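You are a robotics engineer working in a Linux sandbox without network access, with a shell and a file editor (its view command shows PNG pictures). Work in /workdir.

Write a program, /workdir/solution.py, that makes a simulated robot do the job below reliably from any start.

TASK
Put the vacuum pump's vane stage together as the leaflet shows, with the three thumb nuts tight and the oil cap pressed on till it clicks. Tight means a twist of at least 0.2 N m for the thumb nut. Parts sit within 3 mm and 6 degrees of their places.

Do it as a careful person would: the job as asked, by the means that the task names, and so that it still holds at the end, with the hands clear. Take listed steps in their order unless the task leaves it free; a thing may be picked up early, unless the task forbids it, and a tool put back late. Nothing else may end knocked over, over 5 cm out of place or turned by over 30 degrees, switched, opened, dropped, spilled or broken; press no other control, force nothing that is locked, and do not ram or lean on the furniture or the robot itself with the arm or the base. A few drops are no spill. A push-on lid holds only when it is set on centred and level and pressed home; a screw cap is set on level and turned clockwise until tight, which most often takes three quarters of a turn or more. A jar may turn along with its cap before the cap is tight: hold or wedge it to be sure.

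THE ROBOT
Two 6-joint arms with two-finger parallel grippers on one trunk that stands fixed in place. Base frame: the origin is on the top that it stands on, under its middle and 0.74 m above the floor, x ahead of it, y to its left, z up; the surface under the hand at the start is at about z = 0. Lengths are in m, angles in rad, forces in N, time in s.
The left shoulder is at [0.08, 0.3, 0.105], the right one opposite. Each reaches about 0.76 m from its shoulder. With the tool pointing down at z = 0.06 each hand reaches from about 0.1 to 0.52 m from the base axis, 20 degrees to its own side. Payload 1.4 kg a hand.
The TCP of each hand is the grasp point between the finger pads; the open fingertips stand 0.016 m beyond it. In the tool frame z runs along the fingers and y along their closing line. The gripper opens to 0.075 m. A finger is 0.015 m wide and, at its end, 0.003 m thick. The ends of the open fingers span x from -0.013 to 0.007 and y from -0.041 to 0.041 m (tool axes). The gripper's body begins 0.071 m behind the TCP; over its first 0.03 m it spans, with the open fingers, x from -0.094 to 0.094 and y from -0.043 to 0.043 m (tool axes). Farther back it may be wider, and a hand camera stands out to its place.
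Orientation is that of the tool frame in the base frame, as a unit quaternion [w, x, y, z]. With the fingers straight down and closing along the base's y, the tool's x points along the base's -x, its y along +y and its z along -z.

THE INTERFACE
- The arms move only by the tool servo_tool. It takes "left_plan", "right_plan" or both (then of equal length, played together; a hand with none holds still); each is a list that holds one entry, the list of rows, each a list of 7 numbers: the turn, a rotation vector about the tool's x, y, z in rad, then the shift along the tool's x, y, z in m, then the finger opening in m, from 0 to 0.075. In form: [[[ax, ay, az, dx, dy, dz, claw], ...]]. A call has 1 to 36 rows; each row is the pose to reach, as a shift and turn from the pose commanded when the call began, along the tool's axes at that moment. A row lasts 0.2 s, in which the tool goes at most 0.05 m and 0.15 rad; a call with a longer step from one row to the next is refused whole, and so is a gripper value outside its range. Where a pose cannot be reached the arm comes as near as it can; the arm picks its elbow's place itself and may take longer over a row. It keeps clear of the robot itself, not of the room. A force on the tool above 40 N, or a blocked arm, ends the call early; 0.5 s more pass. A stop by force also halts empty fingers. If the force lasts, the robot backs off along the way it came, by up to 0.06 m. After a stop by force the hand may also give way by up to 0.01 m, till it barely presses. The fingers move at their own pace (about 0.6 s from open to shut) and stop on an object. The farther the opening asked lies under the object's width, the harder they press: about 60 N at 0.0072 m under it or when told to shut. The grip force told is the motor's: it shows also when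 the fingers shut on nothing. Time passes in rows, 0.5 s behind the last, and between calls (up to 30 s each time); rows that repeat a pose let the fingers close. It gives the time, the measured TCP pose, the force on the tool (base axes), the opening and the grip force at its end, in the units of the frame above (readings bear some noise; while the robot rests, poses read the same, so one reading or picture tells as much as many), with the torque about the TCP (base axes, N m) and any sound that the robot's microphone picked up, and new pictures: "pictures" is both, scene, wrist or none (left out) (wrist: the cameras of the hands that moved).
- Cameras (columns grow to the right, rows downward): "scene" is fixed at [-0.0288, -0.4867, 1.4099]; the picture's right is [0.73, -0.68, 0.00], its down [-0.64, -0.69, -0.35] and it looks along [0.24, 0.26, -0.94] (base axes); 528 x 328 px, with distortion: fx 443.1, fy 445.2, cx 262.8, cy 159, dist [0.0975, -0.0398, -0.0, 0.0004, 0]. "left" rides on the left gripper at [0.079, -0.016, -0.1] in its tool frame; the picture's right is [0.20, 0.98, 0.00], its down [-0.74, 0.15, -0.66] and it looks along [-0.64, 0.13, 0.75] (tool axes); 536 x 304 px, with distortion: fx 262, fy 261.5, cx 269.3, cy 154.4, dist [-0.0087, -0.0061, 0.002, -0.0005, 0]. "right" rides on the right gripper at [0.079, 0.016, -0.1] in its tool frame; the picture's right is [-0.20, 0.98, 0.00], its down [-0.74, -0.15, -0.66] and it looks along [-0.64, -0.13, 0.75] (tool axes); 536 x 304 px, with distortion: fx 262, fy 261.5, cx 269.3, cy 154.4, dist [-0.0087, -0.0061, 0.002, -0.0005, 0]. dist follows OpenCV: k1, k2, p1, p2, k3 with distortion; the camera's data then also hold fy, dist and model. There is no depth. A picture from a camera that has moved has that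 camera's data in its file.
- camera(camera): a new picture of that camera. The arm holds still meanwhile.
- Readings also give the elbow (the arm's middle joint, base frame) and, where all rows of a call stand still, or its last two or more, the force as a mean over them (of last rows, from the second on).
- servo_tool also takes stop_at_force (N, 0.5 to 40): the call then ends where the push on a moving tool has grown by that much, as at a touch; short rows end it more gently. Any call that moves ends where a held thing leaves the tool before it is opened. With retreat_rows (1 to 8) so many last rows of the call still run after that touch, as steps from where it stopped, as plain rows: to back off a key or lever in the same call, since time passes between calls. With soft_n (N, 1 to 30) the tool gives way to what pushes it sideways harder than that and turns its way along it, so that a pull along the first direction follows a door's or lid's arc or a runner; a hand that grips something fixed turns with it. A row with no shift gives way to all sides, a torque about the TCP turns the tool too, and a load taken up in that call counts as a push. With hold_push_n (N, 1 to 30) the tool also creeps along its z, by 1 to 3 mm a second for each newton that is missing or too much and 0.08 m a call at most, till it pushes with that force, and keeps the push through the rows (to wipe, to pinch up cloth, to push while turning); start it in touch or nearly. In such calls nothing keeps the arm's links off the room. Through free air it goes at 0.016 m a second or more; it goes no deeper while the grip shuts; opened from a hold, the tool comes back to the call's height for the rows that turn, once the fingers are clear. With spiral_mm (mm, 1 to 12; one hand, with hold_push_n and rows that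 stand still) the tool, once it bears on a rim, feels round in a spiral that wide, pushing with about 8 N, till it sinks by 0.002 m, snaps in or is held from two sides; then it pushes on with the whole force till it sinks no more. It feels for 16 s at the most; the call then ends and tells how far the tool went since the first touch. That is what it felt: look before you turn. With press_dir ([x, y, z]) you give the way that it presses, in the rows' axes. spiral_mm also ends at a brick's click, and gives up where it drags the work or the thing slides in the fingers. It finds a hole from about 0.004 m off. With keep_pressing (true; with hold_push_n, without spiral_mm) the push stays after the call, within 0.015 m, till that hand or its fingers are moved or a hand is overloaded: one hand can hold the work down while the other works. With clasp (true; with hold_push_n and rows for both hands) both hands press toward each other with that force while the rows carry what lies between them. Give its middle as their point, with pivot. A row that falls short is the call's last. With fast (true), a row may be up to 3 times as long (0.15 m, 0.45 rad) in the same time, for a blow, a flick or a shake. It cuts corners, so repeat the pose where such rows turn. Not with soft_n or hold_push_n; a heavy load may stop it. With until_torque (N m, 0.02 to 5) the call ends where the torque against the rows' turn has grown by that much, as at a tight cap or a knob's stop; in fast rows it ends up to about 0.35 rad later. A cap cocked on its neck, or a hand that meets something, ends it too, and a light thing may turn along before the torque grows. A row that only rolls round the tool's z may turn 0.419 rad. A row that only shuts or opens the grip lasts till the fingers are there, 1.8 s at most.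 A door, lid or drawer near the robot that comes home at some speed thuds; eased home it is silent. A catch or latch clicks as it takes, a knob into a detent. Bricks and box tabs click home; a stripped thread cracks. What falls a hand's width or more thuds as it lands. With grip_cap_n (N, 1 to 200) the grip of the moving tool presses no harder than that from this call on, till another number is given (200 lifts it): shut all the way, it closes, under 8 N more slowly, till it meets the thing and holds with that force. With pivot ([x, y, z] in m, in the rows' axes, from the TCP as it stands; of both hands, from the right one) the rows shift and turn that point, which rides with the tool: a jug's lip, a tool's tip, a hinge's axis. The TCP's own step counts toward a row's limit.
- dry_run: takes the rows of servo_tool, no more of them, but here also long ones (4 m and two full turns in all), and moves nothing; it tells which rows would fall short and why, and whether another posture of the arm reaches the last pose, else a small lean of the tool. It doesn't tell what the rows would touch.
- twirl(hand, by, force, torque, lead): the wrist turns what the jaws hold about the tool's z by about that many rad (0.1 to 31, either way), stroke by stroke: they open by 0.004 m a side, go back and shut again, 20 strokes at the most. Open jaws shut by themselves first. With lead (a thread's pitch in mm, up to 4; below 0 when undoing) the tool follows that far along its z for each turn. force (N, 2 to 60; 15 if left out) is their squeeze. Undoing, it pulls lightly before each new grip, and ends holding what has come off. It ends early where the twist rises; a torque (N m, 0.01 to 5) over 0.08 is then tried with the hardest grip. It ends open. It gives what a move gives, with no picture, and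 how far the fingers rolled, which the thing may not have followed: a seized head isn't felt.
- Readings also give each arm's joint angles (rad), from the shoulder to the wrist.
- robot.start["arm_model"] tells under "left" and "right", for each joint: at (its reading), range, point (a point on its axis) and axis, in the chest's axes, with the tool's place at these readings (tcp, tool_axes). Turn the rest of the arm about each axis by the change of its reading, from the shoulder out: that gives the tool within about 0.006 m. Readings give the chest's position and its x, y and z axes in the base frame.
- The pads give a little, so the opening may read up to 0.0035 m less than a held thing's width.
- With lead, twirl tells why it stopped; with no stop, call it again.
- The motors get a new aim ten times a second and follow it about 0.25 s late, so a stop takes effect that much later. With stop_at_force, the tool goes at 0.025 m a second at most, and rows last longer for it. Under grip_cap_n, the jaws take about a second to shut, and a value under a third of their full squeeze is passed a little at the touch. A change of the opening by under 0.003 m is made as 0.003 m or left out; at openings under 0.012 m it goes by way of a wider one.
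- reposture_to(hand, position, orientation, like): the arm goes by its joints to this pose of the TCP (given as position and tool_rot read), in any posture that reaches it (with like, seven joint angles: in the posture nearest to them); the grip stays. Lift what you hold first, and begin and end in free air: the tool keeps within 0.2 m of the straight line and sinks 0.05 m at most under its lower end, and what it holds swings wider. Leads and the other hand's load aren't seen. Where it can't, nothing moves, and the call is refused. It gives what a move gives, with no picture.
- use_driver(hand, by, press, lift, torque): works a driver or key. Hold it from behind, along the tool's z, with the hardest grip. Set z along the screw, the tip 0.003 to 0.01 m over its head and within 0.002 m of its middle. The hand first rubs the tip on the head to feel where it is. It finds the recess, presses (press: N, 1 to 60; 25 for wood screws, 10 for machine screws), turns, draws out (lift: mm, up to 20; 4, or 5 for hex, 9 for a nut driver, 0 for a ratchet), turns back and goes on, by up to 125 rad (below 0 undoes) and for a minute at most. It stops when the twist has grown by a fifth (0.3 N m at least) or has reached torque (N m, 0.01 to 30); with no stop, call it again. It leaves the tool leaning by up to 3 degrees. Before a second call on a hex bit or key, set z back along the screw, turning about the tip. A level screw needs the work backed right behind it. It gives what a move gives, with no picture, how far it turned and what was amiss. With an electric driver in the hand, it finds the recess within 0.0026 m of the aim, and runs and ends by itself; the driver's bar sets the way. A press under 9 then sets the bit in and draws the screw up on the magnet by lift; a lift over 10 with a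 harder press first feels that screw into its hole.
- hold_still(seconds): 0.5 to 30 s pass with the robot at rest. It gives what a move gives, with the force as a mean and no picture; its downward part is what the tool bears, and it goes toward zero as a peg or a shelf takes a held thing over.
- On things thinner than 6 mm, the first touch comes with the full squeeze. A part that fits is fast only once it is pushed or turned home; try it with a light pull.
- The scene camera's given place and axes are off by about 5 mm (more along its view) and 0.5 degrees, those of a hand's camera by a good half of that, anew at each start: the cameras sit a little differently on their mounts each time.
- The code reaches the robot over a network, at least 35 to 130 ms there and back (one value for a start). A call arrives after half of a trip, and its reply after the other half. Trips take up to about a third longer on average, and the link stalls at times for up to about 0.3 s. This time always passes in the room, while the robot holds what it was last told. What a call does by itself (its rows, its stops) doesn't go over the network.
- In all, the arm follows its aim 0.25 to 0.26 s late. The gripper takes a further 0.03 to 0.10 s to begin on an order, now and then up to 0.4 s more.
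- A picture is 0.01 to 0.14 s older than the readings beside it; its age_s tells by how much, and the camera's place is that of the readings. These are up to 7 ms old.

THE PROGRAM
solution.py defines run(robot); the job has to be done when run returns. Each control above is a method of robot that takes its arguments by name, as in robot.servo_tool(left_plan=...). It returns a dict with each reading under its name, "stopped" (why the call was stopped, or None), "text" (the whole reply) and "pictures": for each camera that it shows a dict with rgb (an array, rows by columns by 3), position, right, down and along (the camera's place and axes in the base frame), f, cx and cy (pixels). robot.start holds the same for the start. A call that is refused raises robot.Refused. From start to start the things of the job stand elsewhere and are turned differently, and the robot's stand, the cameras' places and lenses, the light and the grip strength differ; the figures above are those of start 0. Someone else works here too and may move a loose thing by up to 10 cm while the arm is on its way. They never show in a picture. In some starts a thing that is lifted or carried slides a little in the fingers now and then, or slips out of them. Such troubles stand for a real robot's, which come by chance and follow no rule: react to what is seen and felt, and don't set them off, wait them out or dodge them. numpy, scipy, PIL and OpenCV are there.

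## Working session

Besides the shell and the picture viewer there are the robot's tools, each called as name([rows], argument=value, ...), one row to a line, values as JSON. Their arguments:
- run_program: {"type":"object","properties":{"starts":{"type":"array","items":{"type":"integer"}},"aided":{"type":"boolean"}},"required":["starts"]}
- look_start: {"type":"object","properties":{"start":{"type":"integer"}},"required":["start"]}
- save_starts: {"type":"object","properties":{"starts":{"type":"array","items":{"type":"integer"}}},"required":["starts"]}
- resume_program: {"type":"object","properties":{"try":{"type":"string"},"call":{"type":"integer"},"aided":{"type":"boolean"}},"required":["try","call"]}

Start 0 reads:
time_s: 0.0
left_position: [0.4003, 0.2922, 0.1157]
left_tool_rot: [0.003, -0.003, 1.0, -0.009]
left_ft_force: [0.1, -0.7, -0.3]
left_ft_torque: [0.03, 0.0, -0.02]
left_finger_gap: 0.075
left_grip_force: 0.1
left_joint angles: [0.012, 0.433, 0.0, 1.333, 1.37, 1.553, 0.017]
left_elbow: [0.1911, 0.298, 0.3449]
right_position: [0.4006, -0.2935, 0.1222]
right_tool_rot: [-0.002, 0.004, 1.0, 0.009]
right_ft_force: [0.5, 0.5, 0.0]
right_ft_torque: [0.0, 0.01, -0.01]
right_finger_gap: 0.075
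right_grip_force: 0.0
right_joint angles: [0.009, 0.447, 0.0, 1.288, 1.41, 1.553, 0.017]
right_elbow: [0.1942, -0.299, 0.3429]
chest position: [-0.0, 0.0, 0.1048]
chest axes: [[1.0, 0.0, 0.0], [0.0, 1.0, 0.0], [0.0, 0.0, 1.0]]
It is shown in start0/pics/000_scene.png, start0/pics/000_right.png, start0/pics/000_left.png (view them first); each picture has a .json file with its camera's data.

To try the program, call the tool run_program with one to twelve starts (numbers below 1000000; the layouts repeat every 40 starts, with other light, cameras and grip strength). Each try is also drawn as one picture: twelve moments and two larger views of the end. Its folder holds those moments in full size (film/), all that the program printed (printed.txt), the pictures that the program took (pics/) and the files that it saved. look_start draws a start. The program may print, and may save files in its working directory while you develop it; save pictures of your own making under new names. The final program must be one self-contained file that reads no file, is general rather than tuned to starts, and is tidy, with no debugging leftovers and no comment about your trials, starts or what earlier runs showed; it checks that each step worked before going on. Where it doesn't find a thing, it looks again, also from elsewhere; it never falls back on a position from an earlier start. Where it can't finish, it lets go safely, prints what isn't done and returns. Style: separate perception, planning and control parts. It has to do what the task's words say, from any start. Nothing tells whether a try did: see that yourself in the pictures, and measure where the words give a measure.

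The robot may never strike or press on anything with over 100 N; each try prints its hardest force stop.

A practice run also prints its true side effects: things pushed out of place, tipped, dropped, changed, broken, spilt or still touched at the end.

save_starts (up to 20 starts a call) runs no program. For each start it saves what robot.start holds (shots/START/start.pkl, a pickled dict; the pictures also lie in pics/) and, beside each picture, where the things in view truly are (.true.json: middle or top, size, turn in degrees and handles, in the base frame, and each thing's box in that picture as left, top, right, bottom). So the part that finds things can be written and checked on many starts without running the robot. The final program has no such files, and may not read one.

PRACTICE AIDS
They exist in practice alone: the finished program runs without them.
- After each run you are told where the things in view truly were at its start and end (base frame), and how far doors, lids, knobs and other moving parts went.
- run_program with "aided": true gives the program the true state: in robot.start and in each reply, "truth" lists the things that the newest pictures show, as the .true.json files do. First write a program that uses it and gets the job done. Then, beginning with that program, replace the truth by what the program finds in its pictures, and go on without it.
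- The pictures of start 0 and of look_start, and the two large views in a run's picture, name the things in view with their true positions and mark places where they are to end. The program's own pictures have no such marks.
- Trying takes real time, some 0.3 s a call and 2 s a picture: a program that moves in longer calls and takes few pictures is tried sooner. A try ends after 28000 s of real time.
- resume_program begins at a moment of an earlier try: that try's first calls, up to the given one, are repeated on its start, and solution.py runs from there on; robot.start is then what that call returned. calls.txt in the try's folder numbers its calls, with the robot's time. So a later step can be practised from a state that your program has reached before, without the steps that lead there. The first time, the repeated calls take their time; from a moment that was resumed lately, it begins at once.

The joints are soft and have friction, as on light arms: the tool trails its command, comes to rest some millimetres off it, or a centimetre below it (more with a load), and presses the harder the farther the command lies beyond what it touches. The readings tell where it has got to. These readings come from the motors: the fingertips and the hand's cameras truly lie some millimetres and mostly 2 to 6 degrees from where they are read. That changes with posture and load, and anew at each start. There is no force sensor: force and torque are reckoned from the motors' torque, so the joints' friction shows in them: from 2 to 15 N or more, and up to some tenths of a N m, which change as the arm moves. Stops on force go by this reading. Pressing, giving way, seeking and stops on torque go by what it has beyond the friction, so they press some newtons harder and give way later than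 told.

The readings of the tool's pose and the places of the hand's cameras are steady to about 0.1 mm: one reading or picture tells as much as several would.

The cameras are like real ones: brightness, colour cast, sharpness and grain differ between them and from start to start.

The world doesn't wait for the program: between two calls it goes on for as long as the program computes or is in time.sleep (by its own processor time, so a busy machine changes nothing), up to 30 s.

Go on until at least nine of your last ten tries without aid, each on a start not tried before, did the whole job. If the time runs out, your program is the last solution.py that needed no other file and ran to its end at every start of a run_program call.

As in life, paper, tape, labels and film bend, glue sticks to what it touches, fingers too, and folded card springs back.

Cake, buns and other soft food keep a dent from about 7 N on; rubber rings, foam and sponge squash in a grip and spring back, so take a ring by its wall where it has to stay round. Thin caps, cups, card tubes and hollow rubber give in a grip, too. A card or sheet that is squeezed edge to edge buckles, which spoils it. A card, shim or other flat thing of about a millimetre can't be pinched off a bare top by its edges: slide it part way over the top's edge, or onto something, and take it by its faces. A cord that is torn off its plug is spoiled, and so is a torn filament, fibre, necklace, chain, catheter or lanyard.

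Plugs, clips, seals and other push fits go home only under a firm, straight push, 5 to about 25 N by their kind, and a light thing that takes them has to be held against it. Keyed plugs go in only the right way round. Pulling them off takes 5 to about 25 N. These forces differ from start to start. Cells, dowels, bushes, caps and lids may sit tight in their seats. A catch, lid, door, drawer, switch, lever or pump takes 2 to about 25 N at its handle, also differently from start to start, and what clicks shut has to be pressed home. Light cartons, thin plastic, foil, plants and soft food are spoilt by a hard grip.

```bash
cd /workdir; ls -laR . | head -50; nproc; free -g; python3 -c "import cv2, scipy, numpy; print(cv2.__version__, scipy.__version__, numpy.__version__)"; pip list 2>/dev/null
```

```text
.:
total 16
drwxr-xr-x  4 agent agent 4096 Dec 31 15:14 .
drwxr-xr-x 22 root  root  4096 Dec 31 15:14 ..
drwxr-xr-x  2 agent agent 4096 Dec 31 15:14 pics
drwxr-xr-x  3 agent agent 4096 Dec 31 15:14 start0

./pics:
total 8
drwxr-xr-x 2 agent agent 4096 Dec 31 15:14 .
drwxr-xr-x 4 agent agent 4096 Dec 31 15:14 ..

./start0:
total 12
drwxr-xr-x 3 agent agent 4096 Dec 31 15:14 .
drwxr-xr-x 4 agent agent 4096 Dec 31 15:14 ..
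drwxr-xr-x 2 agent agent 4096 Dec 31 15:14 pics

./start0/pics:
total 596
drwxr-xr-x 2 agent agent   4096 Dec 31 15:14 .
drwxr-xr-x 3 agent agent   4096 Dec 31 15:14 ..
-rw-r--r-- 1 agent agent    276 Jan  1  1970 000_left.json
-rw-r--r-- 1 agent agent 180161 Jan  1  1970 000_left.png
-rw-r--r-- 1 agent agent    278 Jan  1  1970 000_right.json
-rw-r--r-- 1 agent agent 177633 Jan  1  1970 000_right.png
-rw-r--r-- 1 agent agent    275 Jan  1  1970 000_scene.json
-rw-r--r-- 1 agent agent 228851 Jan  1  1970 000_scene.png
2
               total        used        free      shared  buff/cache   available
Mem:               3           0           3           0           0           3
Swap:              0           0           0
4.12.0 1.16.1 2.3.5
```

View /workdir/start0/pics/000_scene.png

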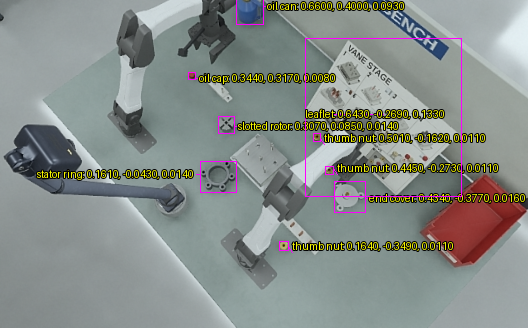

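View /workdir/start0/pics/000_right.png

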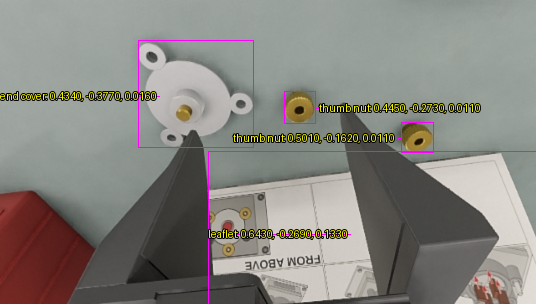

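View /workdir/start0/pics/000_left.png

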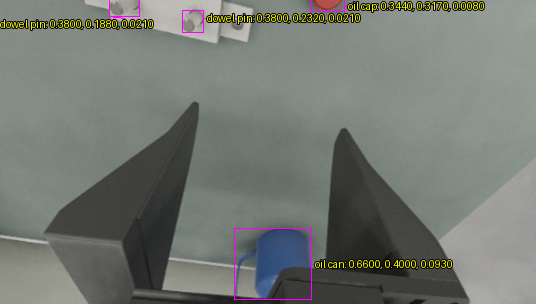

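save_starts(starts=[0,1,2,3,4,5,6,7,8,9,10,11,12,13,14,15,16,17,18,19])

```text
shots/0: start.pkl, pics/000_scene.true.json, pics/000_right.true.json, pics/000_left.true.json
shots/1: start.pkl, pics/000_scene.true.json, pics/000_right.true.json, pics/000_left.true.json
shots/2: start.pkl, pics/000_scene.true.json, pics/000_right.true.json, pics/000_left.true.json
shots/3: start.pkl, pics/000_scene.true.json, pics/000_right.true.json, pics/000_left.true.json
shots/4: start.pkl, pics/000_scene.true.json, pics/000_right.true.json, pics/000_left.true.json
shots/5: start.pkl, pics/000_scene.true.json, pics/000_right.true.json, pics/000_left.true.json
shots/6: start.pkl, pics/000_scene.true.json, pics/000_right.true.json, pics/000_left.true.json
shots/7: start.pkl, pics/000_scene.true.json, pics/000_right.true.json, pics/000_left.true.json
shots/8: start.pkl, pics/000_scene.true.json, pics/000_right.true.json, pics/000_left.true.json
shots/9: start.pkl, pics/000_scene.true.json, pics/000_right.true.json, pics/000_left.true.json
shots/10: start.pkl, pics/000_scene.true.json, pics/000_right.true.json, pics/000_left.true.json
shots/11: start.pkl, pics/000_scene.true.json, pics/000_right.true.json, pics/000_left.true.json
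shots/12: start.pkl, pics/000_scene.true.json, pics/000_right.true.json, pics/000_left.true.json
shots/13: start.pkl, pics/000_scene.true.json, pics/000_right.true.json, pics/000_left.true.json
shots/14: start.pkl, pics/000_scene.true.json, pics/000_right.true.json, pics/000_left.true.json
shots/15: start.pkl, pics/000_scene.true.json, pics/000_right.true.json, pics/000_left.true.json
shots/16: start.pkl, pics/000_scene.true.json, pics/000_right.true.json, pics/000_left.true.json
shots/17: start.pkl, pics/000_scene.true.json, pics/000_right.true.json, pics/000_left.true.json
shots/18: start.pkl, pics/000_scene.true.json, pics/000_right.true.json, pics/000_left.true.json
shots/19: start.pkl, pics/000_scene.true.json, pics/000_right.true.json, pics/000_left.true.json
```

```bash
cd /workdir; cat start0/pics/*.json; ls -R shots | head -30
```

```text
{"position": [0.3212, 0.2775, 0.2158], "right": [-0.2063, 0.9783, -0.0178], "down": [0.7343, 0.1669, 0.658], "along": [0.6467, 0.1227, -0.7529], "f": 262.0, "cx": 269.3, "cy": 154.4, "fy": 261.5, "dist": [-0.0087, -0.0061, 0.002, -0.0005, 0], "model": "radial", "age_s": 0.03}{"position": [0.3228, -0.2774, 0.2228], "right": [0.213, 0.9769, 0.0153], "down": [0.7398, -0.1715, 0.6506], "along": [0.6382, -0.1273, -0.7593], "f": 262.0, "cx": 269.3, "cy": 154.4, "fy": 261.5, "dist": [-0.0087, -0.0061, 0.002, -0.0005, 0], "model": "radial", "age_s": 0.029}{"position": [-0.0288, -0.4867, 1.4099], "right": [0.7333, -0.6799, 0.0], "down": [-0.6368, -0.6867, -0.3505], "along": [0.2384, 0.257, -0.9365], "f": 443.1, "cx": 262.8, "cy": 159.0, "fy": 445.2, "dist": [0.0975, -0.0398, -0.0, 0.0004, 0], "model": "radial", "age_s": 0.033}shots:
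0
1
10
11
12
13
14
15
16
17
18
19
2
3
4
5
6
7
8
9

shots/0:
pics
start.pkl

shots/0/pics:
000_left.json
000_left.png
000_left.true.json
```

save_starts(starts=[20,21,22,23,24,25,26,27,28,29,30,31,32,33,34,35,36,37,38,39])

```text
shots/20: start.pkl, pics/000_scene.true.json, pics/000_right.true.json, pics/000_left.true.json
shots/21: start.pkl, pics/000_scene.true.json, pics/000_right.true.json, pics/000_left.true.json
shots/22: start.pkl, pics/000_scene.true.json, pics/000_right.true.json, pics/000_left.true.json
shots/23: start.pkl, pics/000_scene.true.json, pics/000_right.true.json, pics/000_left.true.json
shots/24: start.pkl, pics/000_scene.true.json, pics/000_right.true.json, pics/000_left.true.json
shots/25: start.pkl, pics/000_scene.true.json, pics/000_right.true.json, pics/000_left.true.json
shots/26: start.pkl, pics/000_scene.true.json, pics/000_right.true.json, pics/000_left.true.json
shots/27: start.pkl, pics/000_scene.true.json, pics/000_right.true.json, pics/000_left.true.json
shots/28: start.pkl, pics/000_scene.true.json, pics/000_right.true.json, pics/000_left.true.json
shots/29: start.pkl, pics/000_scene.true.json, pics/000_right.true.json, pics/000_left.true.json
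shots/30: start.pkl, pics/000_scene.true.json, pics/000_right.true.json, pics/000_left.true.json
shots/31: start.pkl, pics/000_scene.true.json, pics/000_right.true.json, pics/000_left.true.json
shots/32: start.pkl, pics/000_scene.true.json, pics/000_right.true.json, pics/000_left.true.json
shots/33: start.pkl, pics/000_scene.true.json, pics/000_right.true.json, pics/000_left.true.json
shots/34: start.pkl, pics/000_scene.true.json, pics/000_right.true.json, pics/000_left.true.json
shots/35: start.pkl, pics/000_scene.true.json, pics/000_right.true.json, pics/000_left.true.json
shots/36: start.pkl, pics/000_scene.true.json, pics/000_right.true.json, pics/000_left.true.json
shots/37: start.pkl, pics/000_scene.true.json, pics/000_right.true.json, pics/000_left.true.json
shots/38: start.pkl, pics/000_scene.true.json, pics/000_right.true.json, pics/000_left.true.json
shots/39: start.pkl, pics/000_scene.true.json, pics/000_right.true.json, pics/000_left.true.json
```

```bash
cd /workdir; for f in shots/0/pics/*.true.json; do echo $f; cat $f; echo; done; python3 -c "
import pickle
d=pickle.load(open('shots/0/start.pkl','rb'))
for k,v in d.items():
    if k=='pictures':
        for c,p in v.items(): print(c,{a:(b if a!='rgb' else b.shape) for a,b in p.items()})
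    else: print(k,':',v)
"
```

```text
shots/0/pics/000_left.true.json
{"time_s": 0.0, "things": [{"name": "dowel pin", "centre": [0.38, 0.232, 0.021], "size": [0.008, 0.008, 0.034], "yaw": -90.0, "tilt": 0, "foot_top_z": [0.004, 0.038], "box": [182, 10, 203, 32]}, {"name": "dowel pin", "centre": [0.38, 0.188, 0.021], "size": [0.008, 0.008, 0.034], "yaw": -90.0, "tilt": 0, "foot_top_z": [0.004, 0.038], "box": [109, -5, 139, 16]}, {"name": "slotted rotor", "centre": [0.307, 0.085, 0.014], "size": [0.052, 0.052, 0.028], "yaw": -87.0, "tilt": 0, "foot_top_z": [0.0, 0.028]}, {"name": "stator ring", "centre": [0.161, -0.043, 0.014], "size": [0.102, 0.095, 0.028], "yaw": 159.0, "tilt": 0, "foot_top_z": [0.0, 0.028]}, {"name": "end cover", "centre": [0.434, -0.377, 0.016], "size": [0.103, 0.096, 0.031], "yaw": -132.0, "tilt": 0, "foot_top_z": [0.0, 0.031]}, {"name": "thumb nut", "centre": [0.445, -0.273, 0.011], "size": [0.026, 0.026, 0.022], "yaw": 52.0, "tilt": 0, "foot_top_z": [0.0, 0.022]}, {"name": "thumb nut", "centre": [0.501, -0.162, 0.011], "size": [0.026, 0.026, 0.022], "yaw": -115.0, "tilt": 0, "foot_top_z": [0.0, 0.022]}, {"name": "thumb nut", "centre": [0.164, -0.349, 0.011], "size": [0.026, 0.026, 0.022], "yaw": 84.0, "tilt": 0, "foot_top_z": [0.0, 0.022]}, {"name": "oil cap", "centre": [0.344, 0.317, 0.008], "size": [0.022, 0.022, 0.016], "yaw": 164.0, "tilt": 0, "foot_top_z": [0.0, 0.016], "box": [311, -5, 344, 11]}, {"name": "leaflet", "centre": [0.643, -0.269, 0.133], "size": [0.42, 0.193, 0.265], "yaw": -90.0, "tilt": 0, "foot_top_z": [0.0, 0.265]}, {"name": "oil can", "centre": [0.66, 0.4, 0.093], "size": [0.186, 0.078, 0.186], "yaw": -75.0, "tilt": 0, "foot_top_z": [0.0, 0.186], "handles": [[0.684, 0.312, 0.06]], "box": [234, 228, 311, 299]}]}
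shots/0/pics/000_right.true.json
{"time_s": 0.0, "things": [{"name": "dowel pin", "centre": [0.38, 0.232, 0.021], "size": [0.008, 0.008, 0.034], "yaw": -90.0, "tilt": 0, "foot_top_z": [0.004, 0.038]}, {"name": "dowel pin", "centre": [0.38, 0.188, 0.021], "size": [0.008, 0.008, 0.034], "yaw": -90.0, "tilt": 0, "foot_top_z": [0.004, 0.038]}, {"name": "slotted rotor", "centre": [0.307, 0.085, 0.014], "size": [0.052, 0.052, 0.028], "yaw": -87.0, "tilt": 0, "foot_top_z": [0.0, 0.028]}, {"name": "stator ring", "centre": [0.161, -0.043, 0.014], "size": [0.102, 0.095, 0.028], "yaw": 159.0, "tilt": 0, "foot_top_z": [0.0, 0.028]}, {"name": "end cover", "centre": [0.434, -0.377, 0.016], "size": [0.103, 0.096, 0.031], "yaw": -132.0, "tilt": 0, "foot_top_z": [0.0, 0.031], "box": [138, 40, 253, 147]}, {"name": "thumb nut", "centre": [0.445, -0.273, 0.011], "size": [0.026, 0.026, 0.022], "yaw": 52.0, "tilt": 0, "foot_top_z": [0.0, 0.022], "box": [284, 91, 315, 123]}, {"name": "thumb nut", "centre": [0.501, -0.162, 0.011], "size": [0.026, 0.026, 0.022], "yaw": -115.0, "tilt": 0, "foot_top_z": [0.0, 0.022], "box": [401, 122, 433, 152]}, {"name": "thumb nut", "centre": [0.164, -0.349, 0.011], "size": [0.026, 0.026, 0.022], "yaw": 84.0, "tilt": 0, "foot_top_z": [0.0, 0.022]}, {"name": "oil cap", "centre": [0.344, 0.317, 0.008], "size": [0.022, 0.022, 0.016], "yaw": 164.0, "tilt": 0, "foot_top_z": [0.0, 0.016]}, {"name": "leaflet", "centre": [0.643, -0.269, 0.133], "size": [0.42, 0.193, 0.265], "yaw": -90.0, "tilt": 0, "foot_top_z": [0.0, 0.265], "box": [208, 151, 546, 315]}, {"name": "oil can", "centre": [0.66, 0.4, 0.093], "size": [0.186, 0.078, 0.186], "yaw": -75.0, "tilt": 0, "foot_top_z": [0.0, 0.186], "handles": [[0.684, 0.312, 0.06]]}]}
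shots/0/pics/000_scene.true.json
{"time_s": 0.0, "things": [{"name": "dowel pin", "centre": [0.38, 0.232, 0.021], "size": [0.008, 0.008, 0.034], "yaw": -90.0, "tilt": 0, "foot_top_z": [0.004, 0.038]}, {"name": "dowel pin", "centre": [0.38, 0.188, 0.021], "size": [0.008, 0.008, 0.034], "yaw": -90.0, "tilt": 0, "foot_top_z": [0.004, 0.038]}, {"name": "slotted rotor", "centre": [0.307, 0.085, 0.014], "size": [0.052, 0.052, 0.028], "yaw": -87.0, "tilt": 0, "foot_top_z": [0.0, 0.028], "box": [218, 116, 234, 133]}, {"name": "stator ring", "centre": [0.161, -0.043, 0.014], "size": [0.102, 0.095, 0.028], "yaw": 159.0, "tilt": 0, "foot_top_z": [0.0, 0.028], "box": [200, 161, 236, 192]}, {"name": "end cover", "centre": [0.434, -0.377, 0.016], "size": [0.103, 0.096, 0.031], "yaw": -132.0, "tilt": 0, "foot_top_z": [0.0, 0.031], "box": [334, 181, 365, 212]}, {"name": "thumb nut", "centre": [0.445, -0.273, 0.011], "size": [0.026, 0.026, 0.022], "yaw": 52.0, "tilt": 0, "foot_top_z": [0.0, 0.022], "box": [325, 166, 333, 174]}, {"name": "thumb nut", "centre": [0.501, -0.162, 0.011], "size": [0.026, 0.026, 0.022], "yaw": -115.0, "tilt": 0, "foot_top_z": [0.0, 0.022], "box": [313, 133, 320, 141]}, {"name": "thumb nut", "centre": [0.164, -0.349, 0.011], "size": [0.026, 0.026, 0.022], "yaw": 84.0, "tilt": 0, "foot_top_z": [0.0, 0.022], "box": [279, 241, 288, 250]}, {"name": "oil cap", "centre": [0.344, 0.317, 0.008], "size": [0.022, 0.022, 0.016], "yaw": 164.0, "tilt": 0, "foot_top_z": [0.0, 0.016], "box": [188, 72, 195, 79]}, {"name": "leaflet", "centre": [0.643, -0.269, 0.133], "size": [0.42, 0.193, 0.265], "yaw": -90.0, "tilt": 0, "foot_top_z": [0.0, 0.265], "box": [305, 38, 461, 196]}, {"name": "oil can", "centre": [0.66, 0.4, 0.093], "size": [0.186, 0.078, 0.186], "yaw": -75.0, "tilt":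 0, "foot_top_z": [0.0, 0.186], "handles": [[0.684, 0.312, 0.06]], "box": [236, -12, 263, 24]}]}
stopped : None
text : time_s: 0.0
left_position: [0.4003, 0.2922, 0.1157]
left_tool_rot: [0.003, -0.003, 1.0, -0.009]
left_ft_force: [0.1, -0.7, -0.3]
left_ft_torque: [0.03, 0.0, -0.02]
left_finger_gap: 0.075
left_grip_force: 0.1
left_joint angles: [0.012, 0.433, 0.0, 1.333, 1.37, 1.553, 0.017]
left_elbow: [0.1911, 0.298, 0.3449]
right_position: [0.4006, -0.2935, 0.1222]
right_tool_rot: [-0.002, 0.004, 1.0, 0.009]
right_ft_force: [0.5, 0.5, 0.0]
right_ft_torque: [0.0, 0.01, -0.01]
right_finger_gap: 0.075
right_grip_force: 0.0
right_joint angles: [0.009, 0.447, 0.0, 1.288, 1.41, 1.553, 0.017]
right_elbow: [0.1942, -0.299, 0.3429]
chest position: [-0.0, 0.0, 0.1048]
chest axes: [[1.0, 0.0, 0.0], [0.0, 1.0, 0.0], [0.0, 0.0, 1.0]]
time_s : 0.0
left_position : [0.4003, 0.2922, 0.1157]
left_tool_rot : [0.003, -0.003, 1.0, -0.009]
left_ft_force : [0.1, -0.7, -0.3]
left_ft_torque : [0.03, 0.0, -0.02]
left_finger_gap : 0.075
left_grip_force : 0.1
left_joint angles : [0.012, 0.433, 0.0, 1.333, 1.37, 1.553, 0.017]
left_elbow : [0.1911, 0.298, 0.3449]
right_position : [0.4006, -0.2935, 0.1222]
right_tool_rot : [-0.002, 0.004, 1.0, 0.009]
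right_ft_force : [0.5, 0.5, 0.0]
right_ft_torque : [0.0, 0.01, -0.01]
right_finger_gap : 0.075
right_grip_force : 0.0
right_joint angles : [0.009, 0.447, 0.0, 1.288, 1.41, 1.553, 0.017]
right_elbow : [0.1942, -0.299, 0.3429]
chest position : [-0.0, 0.0, 0.1048]
chest axes : [[1.0, 0.0, 0.0], [0.0, 1.0, 0.0], [0.0, 0.0, 1.0]]
scene {'position': array([-0.0288, -0.4867,  1.4099]), 'right': array([ 0.7333, -0.6799,  0.    ]), 'down': array([-0.6368, -0.6867, -0.3505]), 'along': array([ 0.2384,  0.257 , -0.9365]), 'f': 443.1, 'cx': 262.8, 'cy': 159.0, 'fy': 445.2, 'dist': array([ 0.0975, -0.0398, -0.    ,  0.0004,  0.    ]), 'model': 'radial', 'age_s': 0.033, 'rgb': (328, 528, 3)}
right {'position': array([ 0.3228, -0.2774,  0.2228]), 'right': array([0.213 , 0.9769, 0.0153]), 'down': array([ 0.7398, -0.1715,  0.6506]), 'along': array([ 0.6382, -0.1273, -0.7593]), 'f': 262.0, 'cx': 269.3, 'cy': 154.4, 'fy': 261.5, 'dist': array([-0.0087, -0.0061,  0.002 , -0.0005,  0.    ]), 'model': 'radial', 'age_s': 0.029, 'rgb': (304, 536, 3)}
left {'position': array([0.3212, 0.2775, 0.2158]), 'right': array([-0.2063,  0.9783, -0.0178]), 'down': array([0.7343, 0.1669, 0.658 ]), 'along': array([ 0.6467,  0.1227, -0.7529]), 'f': 262.0, 'cx': 269.3, 'cy': 154.4, 'fy': 261.5, 'dist': array([-0.0087, -0.0061,  0.002 , -0.0005,  0.    ]), 'model': 'radial', 'age_s': 0.03, 'rgb': (304, 536, 3)}
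arm_model : {'left': {'at': [0.01204, 0.43302, 0.0, 1.33291, 1.36939, 1.55404, 0.01658], 'range': [[-2.58309, 3.01942], [-1.53589, 2.05949], [0.0, 0.0], [0.03491, 3.05433], [-1.53589, 1.53589], [0.03491, 3.10669], [-2.05949, 2.05949]], 'point': [[0.06, 0.3, -0.0409], [0.08, 0.2997, 0.0], [0.08, 0.2997, 0.0], [0.1908, 0.2984, 0.2397], [0.4427, 0.2953, 0.2511], [0.4827, 0.2949, 0.1773], [0.4434, 0.2948, 0.1418]], 'axis': [[0.0, 0.0, -1.0], [0.0121, 0.9999, 0.0], [0.0, 0.0, 0.0], [0.0121, 0.9999, 0.0], [0.0121, 0.9999, 0.0], [0.9999, -0.0121, 0.0063], [-0.0061, 0.0168, 0.9998]], 'slides': [False, False, False, False, False, False, False], 'tcp': [0.4002, 0.2924, 0.0105], 'tool_axes': [[-1.0, -0.0045, -0.006], [-0.0044, 0.9998, -0.0168], [0.0061, -0.0168, -0.9998]]}, 'right': {'at': [0.00803, 0.44698, 0.0, 1.2877, 1.41092, 1.55369, 0.01728], 'range': [[-2.58309, 3.01942], [-1.53589, 2.05949], [0.0, 0.0], [0.03491, 3.05433], [-1.53589, 1.53589], [0.03491, 3.10669], [-2.05949, 2.05949]], 'point': [[0.06, -0.3, -0.0409], [0.08, -0.2998, 0.0], [0.08, -0.2998, 0.0], [0.1941, -0.2989, 0.2381], [0.4456, -0.2968, 0.2573], [0.4848, -0.2966, 0.1832], [0.4452, -0.2963, 0.148]], 'axis': [[0.0, 0.0, 1.0], [-0.0081, 1.0, 0.0], [0.0, 0.0, 0.0], [-0.0081, 1.0, 0.0], [-0.0081, 1.0, 0.0], [-1.0, -0.0081, 0.0039], [-0.0041, 0.0171, -0.9998]], 'slides': [False, False, False, False, False, False, False], 'tcp': [0.4006, -0.2936, 0.0172], 'tool_axes': [[-1.0, 0.0092, 0.0042], [0.0093, 0.9998, 0.017], [-0.0041, 0.0171, -0.9998]]}}
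```

```bash
cd /workdir; mkdir -p tmp; cat > tmp/mont.py <<'E'
import sys, cv2, numpy as np
def mont(files, cols, scale=1, out='tmp/m.png', crop=None, label=True):
    ims=[]
    for f in files:
        im=cv2.imread(f) if isinstance(f,str) else f
        if crop: im=im[crop[1]:crop[3],crop[0]:crop[2]]
        im=cv2.resize(im,None,fx=scale,fy=scale,interpolation=cv2.INTER_CUBIC if scale>1 else cv2.INTER_AREA)
        if label and isinstance(f,str): cv2.putText(im,f[-28:],(3,12),0,0.4,(0,255,255),1)
        ims.append(im)
    h=max(i.shape[0] for i in ims); w=max(i.shape[1] for i in ims)
    rows=(len(ims)+cols-1)//cols
    M=np.zeros((rows*h,cols*w,3),np.uint8)
    for k,i in enumerate(ims):
        M[k//cols*h:k//cols*h+i.shape[0],k%cols*w:k%cols*w+i.shape[1]]=i
    cv2.imwrite(out,M)
if __name__=='__main__':
    mont(sys.argv[4:],int(sys.argv[1]),float(sys.argv[2]),sys.argv[3])
E
python3 tmp/mont.py 1 3 tmp/a.png shots/0/pics/000_scene.png; python3 tmp/mont.py 3 1.2 tmp/b.png shots/{1,2,3,4,5,6,7,8,9}/pics/000_scene.png
```

```text
(no output)
```

View /workdir/tmp/a.png

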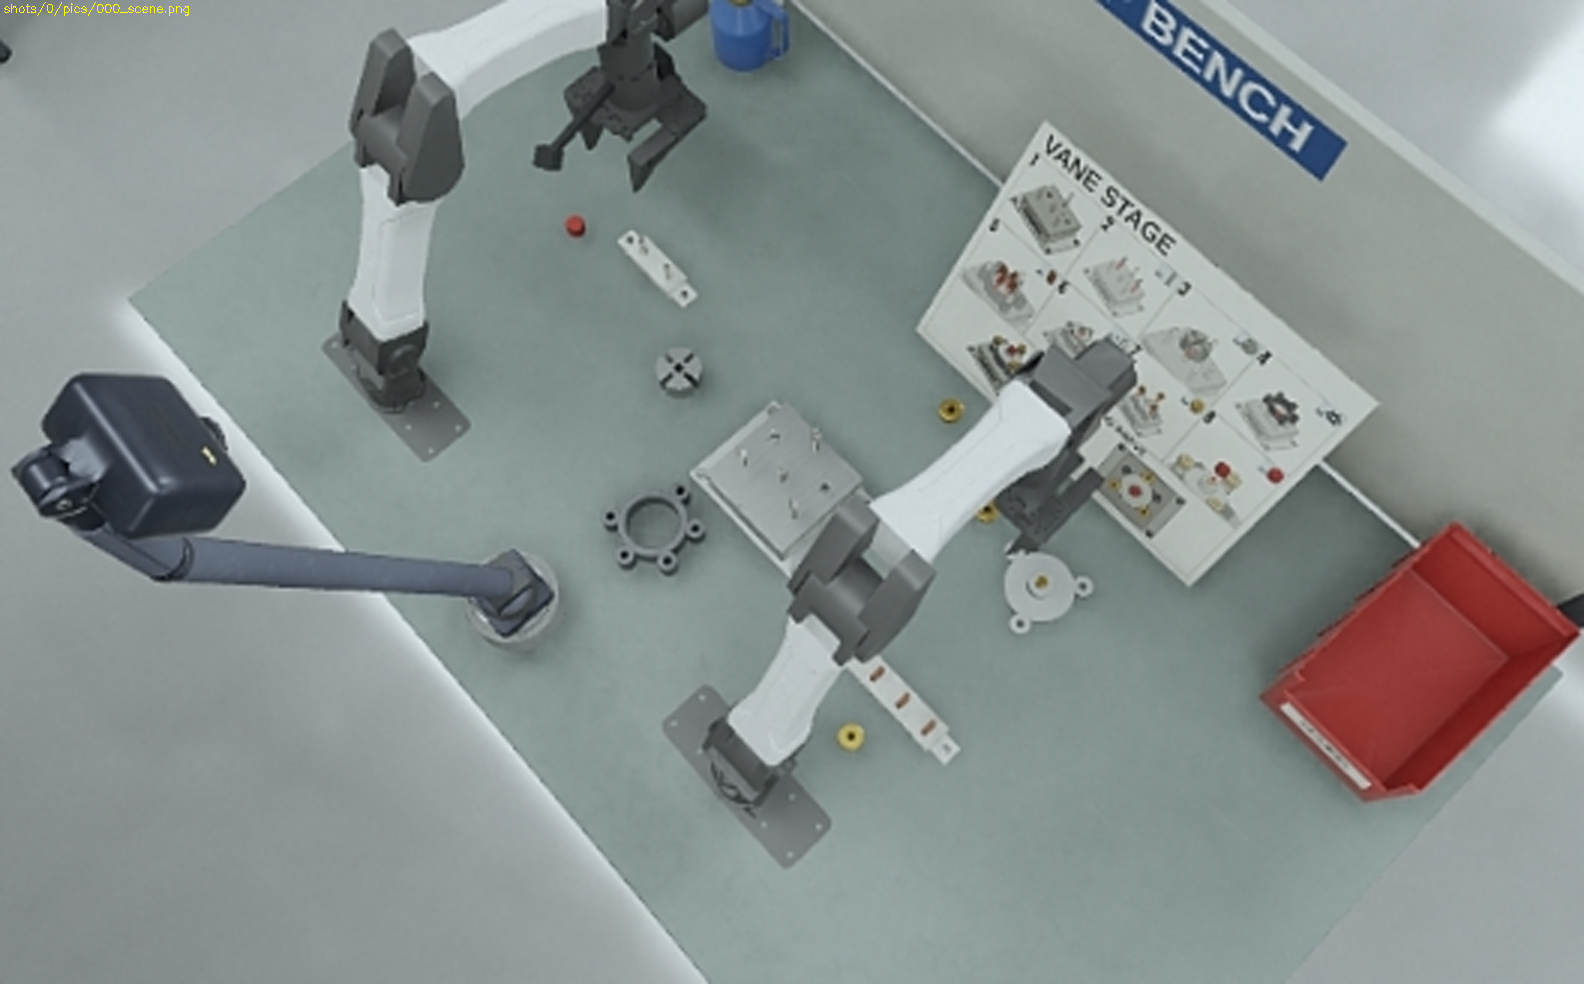

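View /workdir/tmp/b.png

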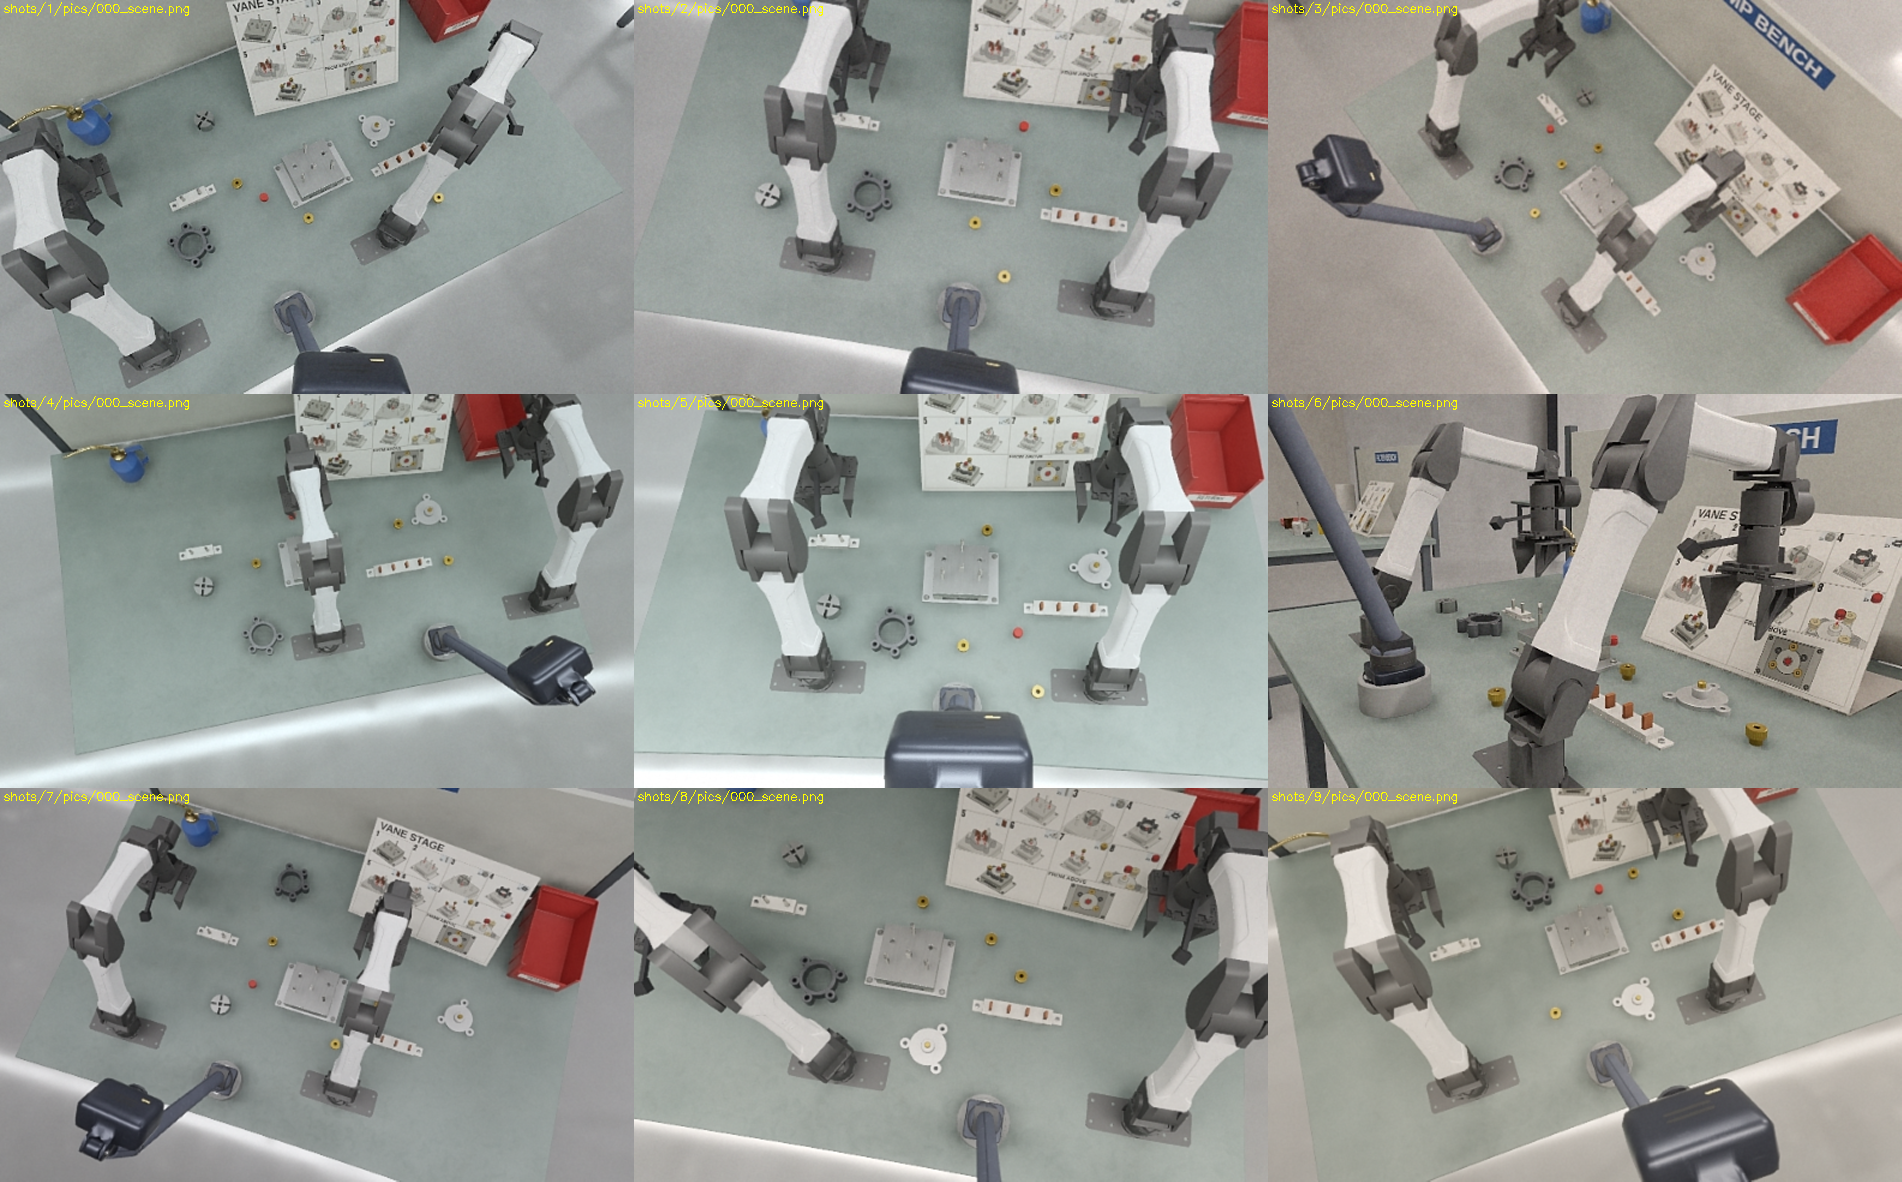

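look_start(start=1)

```text
time_s: 0.0
left_position: [0.3989, 0.2923, 0.1104]
left_tool_rot: [0.001, -0.003, 1.0, -0.009]
left_ft_force: [-0.1, -0.2, 0.3]
left_ft_torque: [0.0, -0.04, 0.0]
left_finger_gap: 0.0749
left_grip_force: 0.0
left_joint angles: [0.012, 0.433, 0.0, 1.356, 1.353, 1.553, 0.019]
left_elbow: [0.1909, 0.2981, 0.3449]
right_position: [0.186, -0.6255, 0.1168]
right_tool_rot: [-0.008, 0.01, 1.0, 0.008]
right_ft_force: [0.1, 0.1, 0.5]
right_ft_torque: [0.0, -0.01, -0.01]
right_finger_gap: 0.0749
right_grip_force: 0.1
right_joint angles: [-1.087, 0.393, 0.0, 1.388, 1.382, 1.578, -1.068]
right_elbow: [0.116, -0.407, 0.349]
chest position: [0.0, -0.0002, 0.105]
chest axes: [[1.0, 0.0, 0.0], [0.0, 1.0, 0.0], [0.0, 0.0, 1.0]]
pictures: runs/003_start1/pics/000_scene.png, runs/003_start1/pics/000_right.png, runs/003_start1/pics/000_left.png
```

```bash
cd /workdir; python3 tmp/mont.py 4 0.9 tmp/a.png shots/{10,11,12,13,14,15,16,17,18,19,20,21,22,23,24,25}/pics/000_scene.png; python3 tmp/mont.py 4 0.9 tmp/b.png shots/{26,27,28,29,30,31,32,33,34,35,36,37,38,39}/pics/000_scene.png
```

```text
(no output)
```

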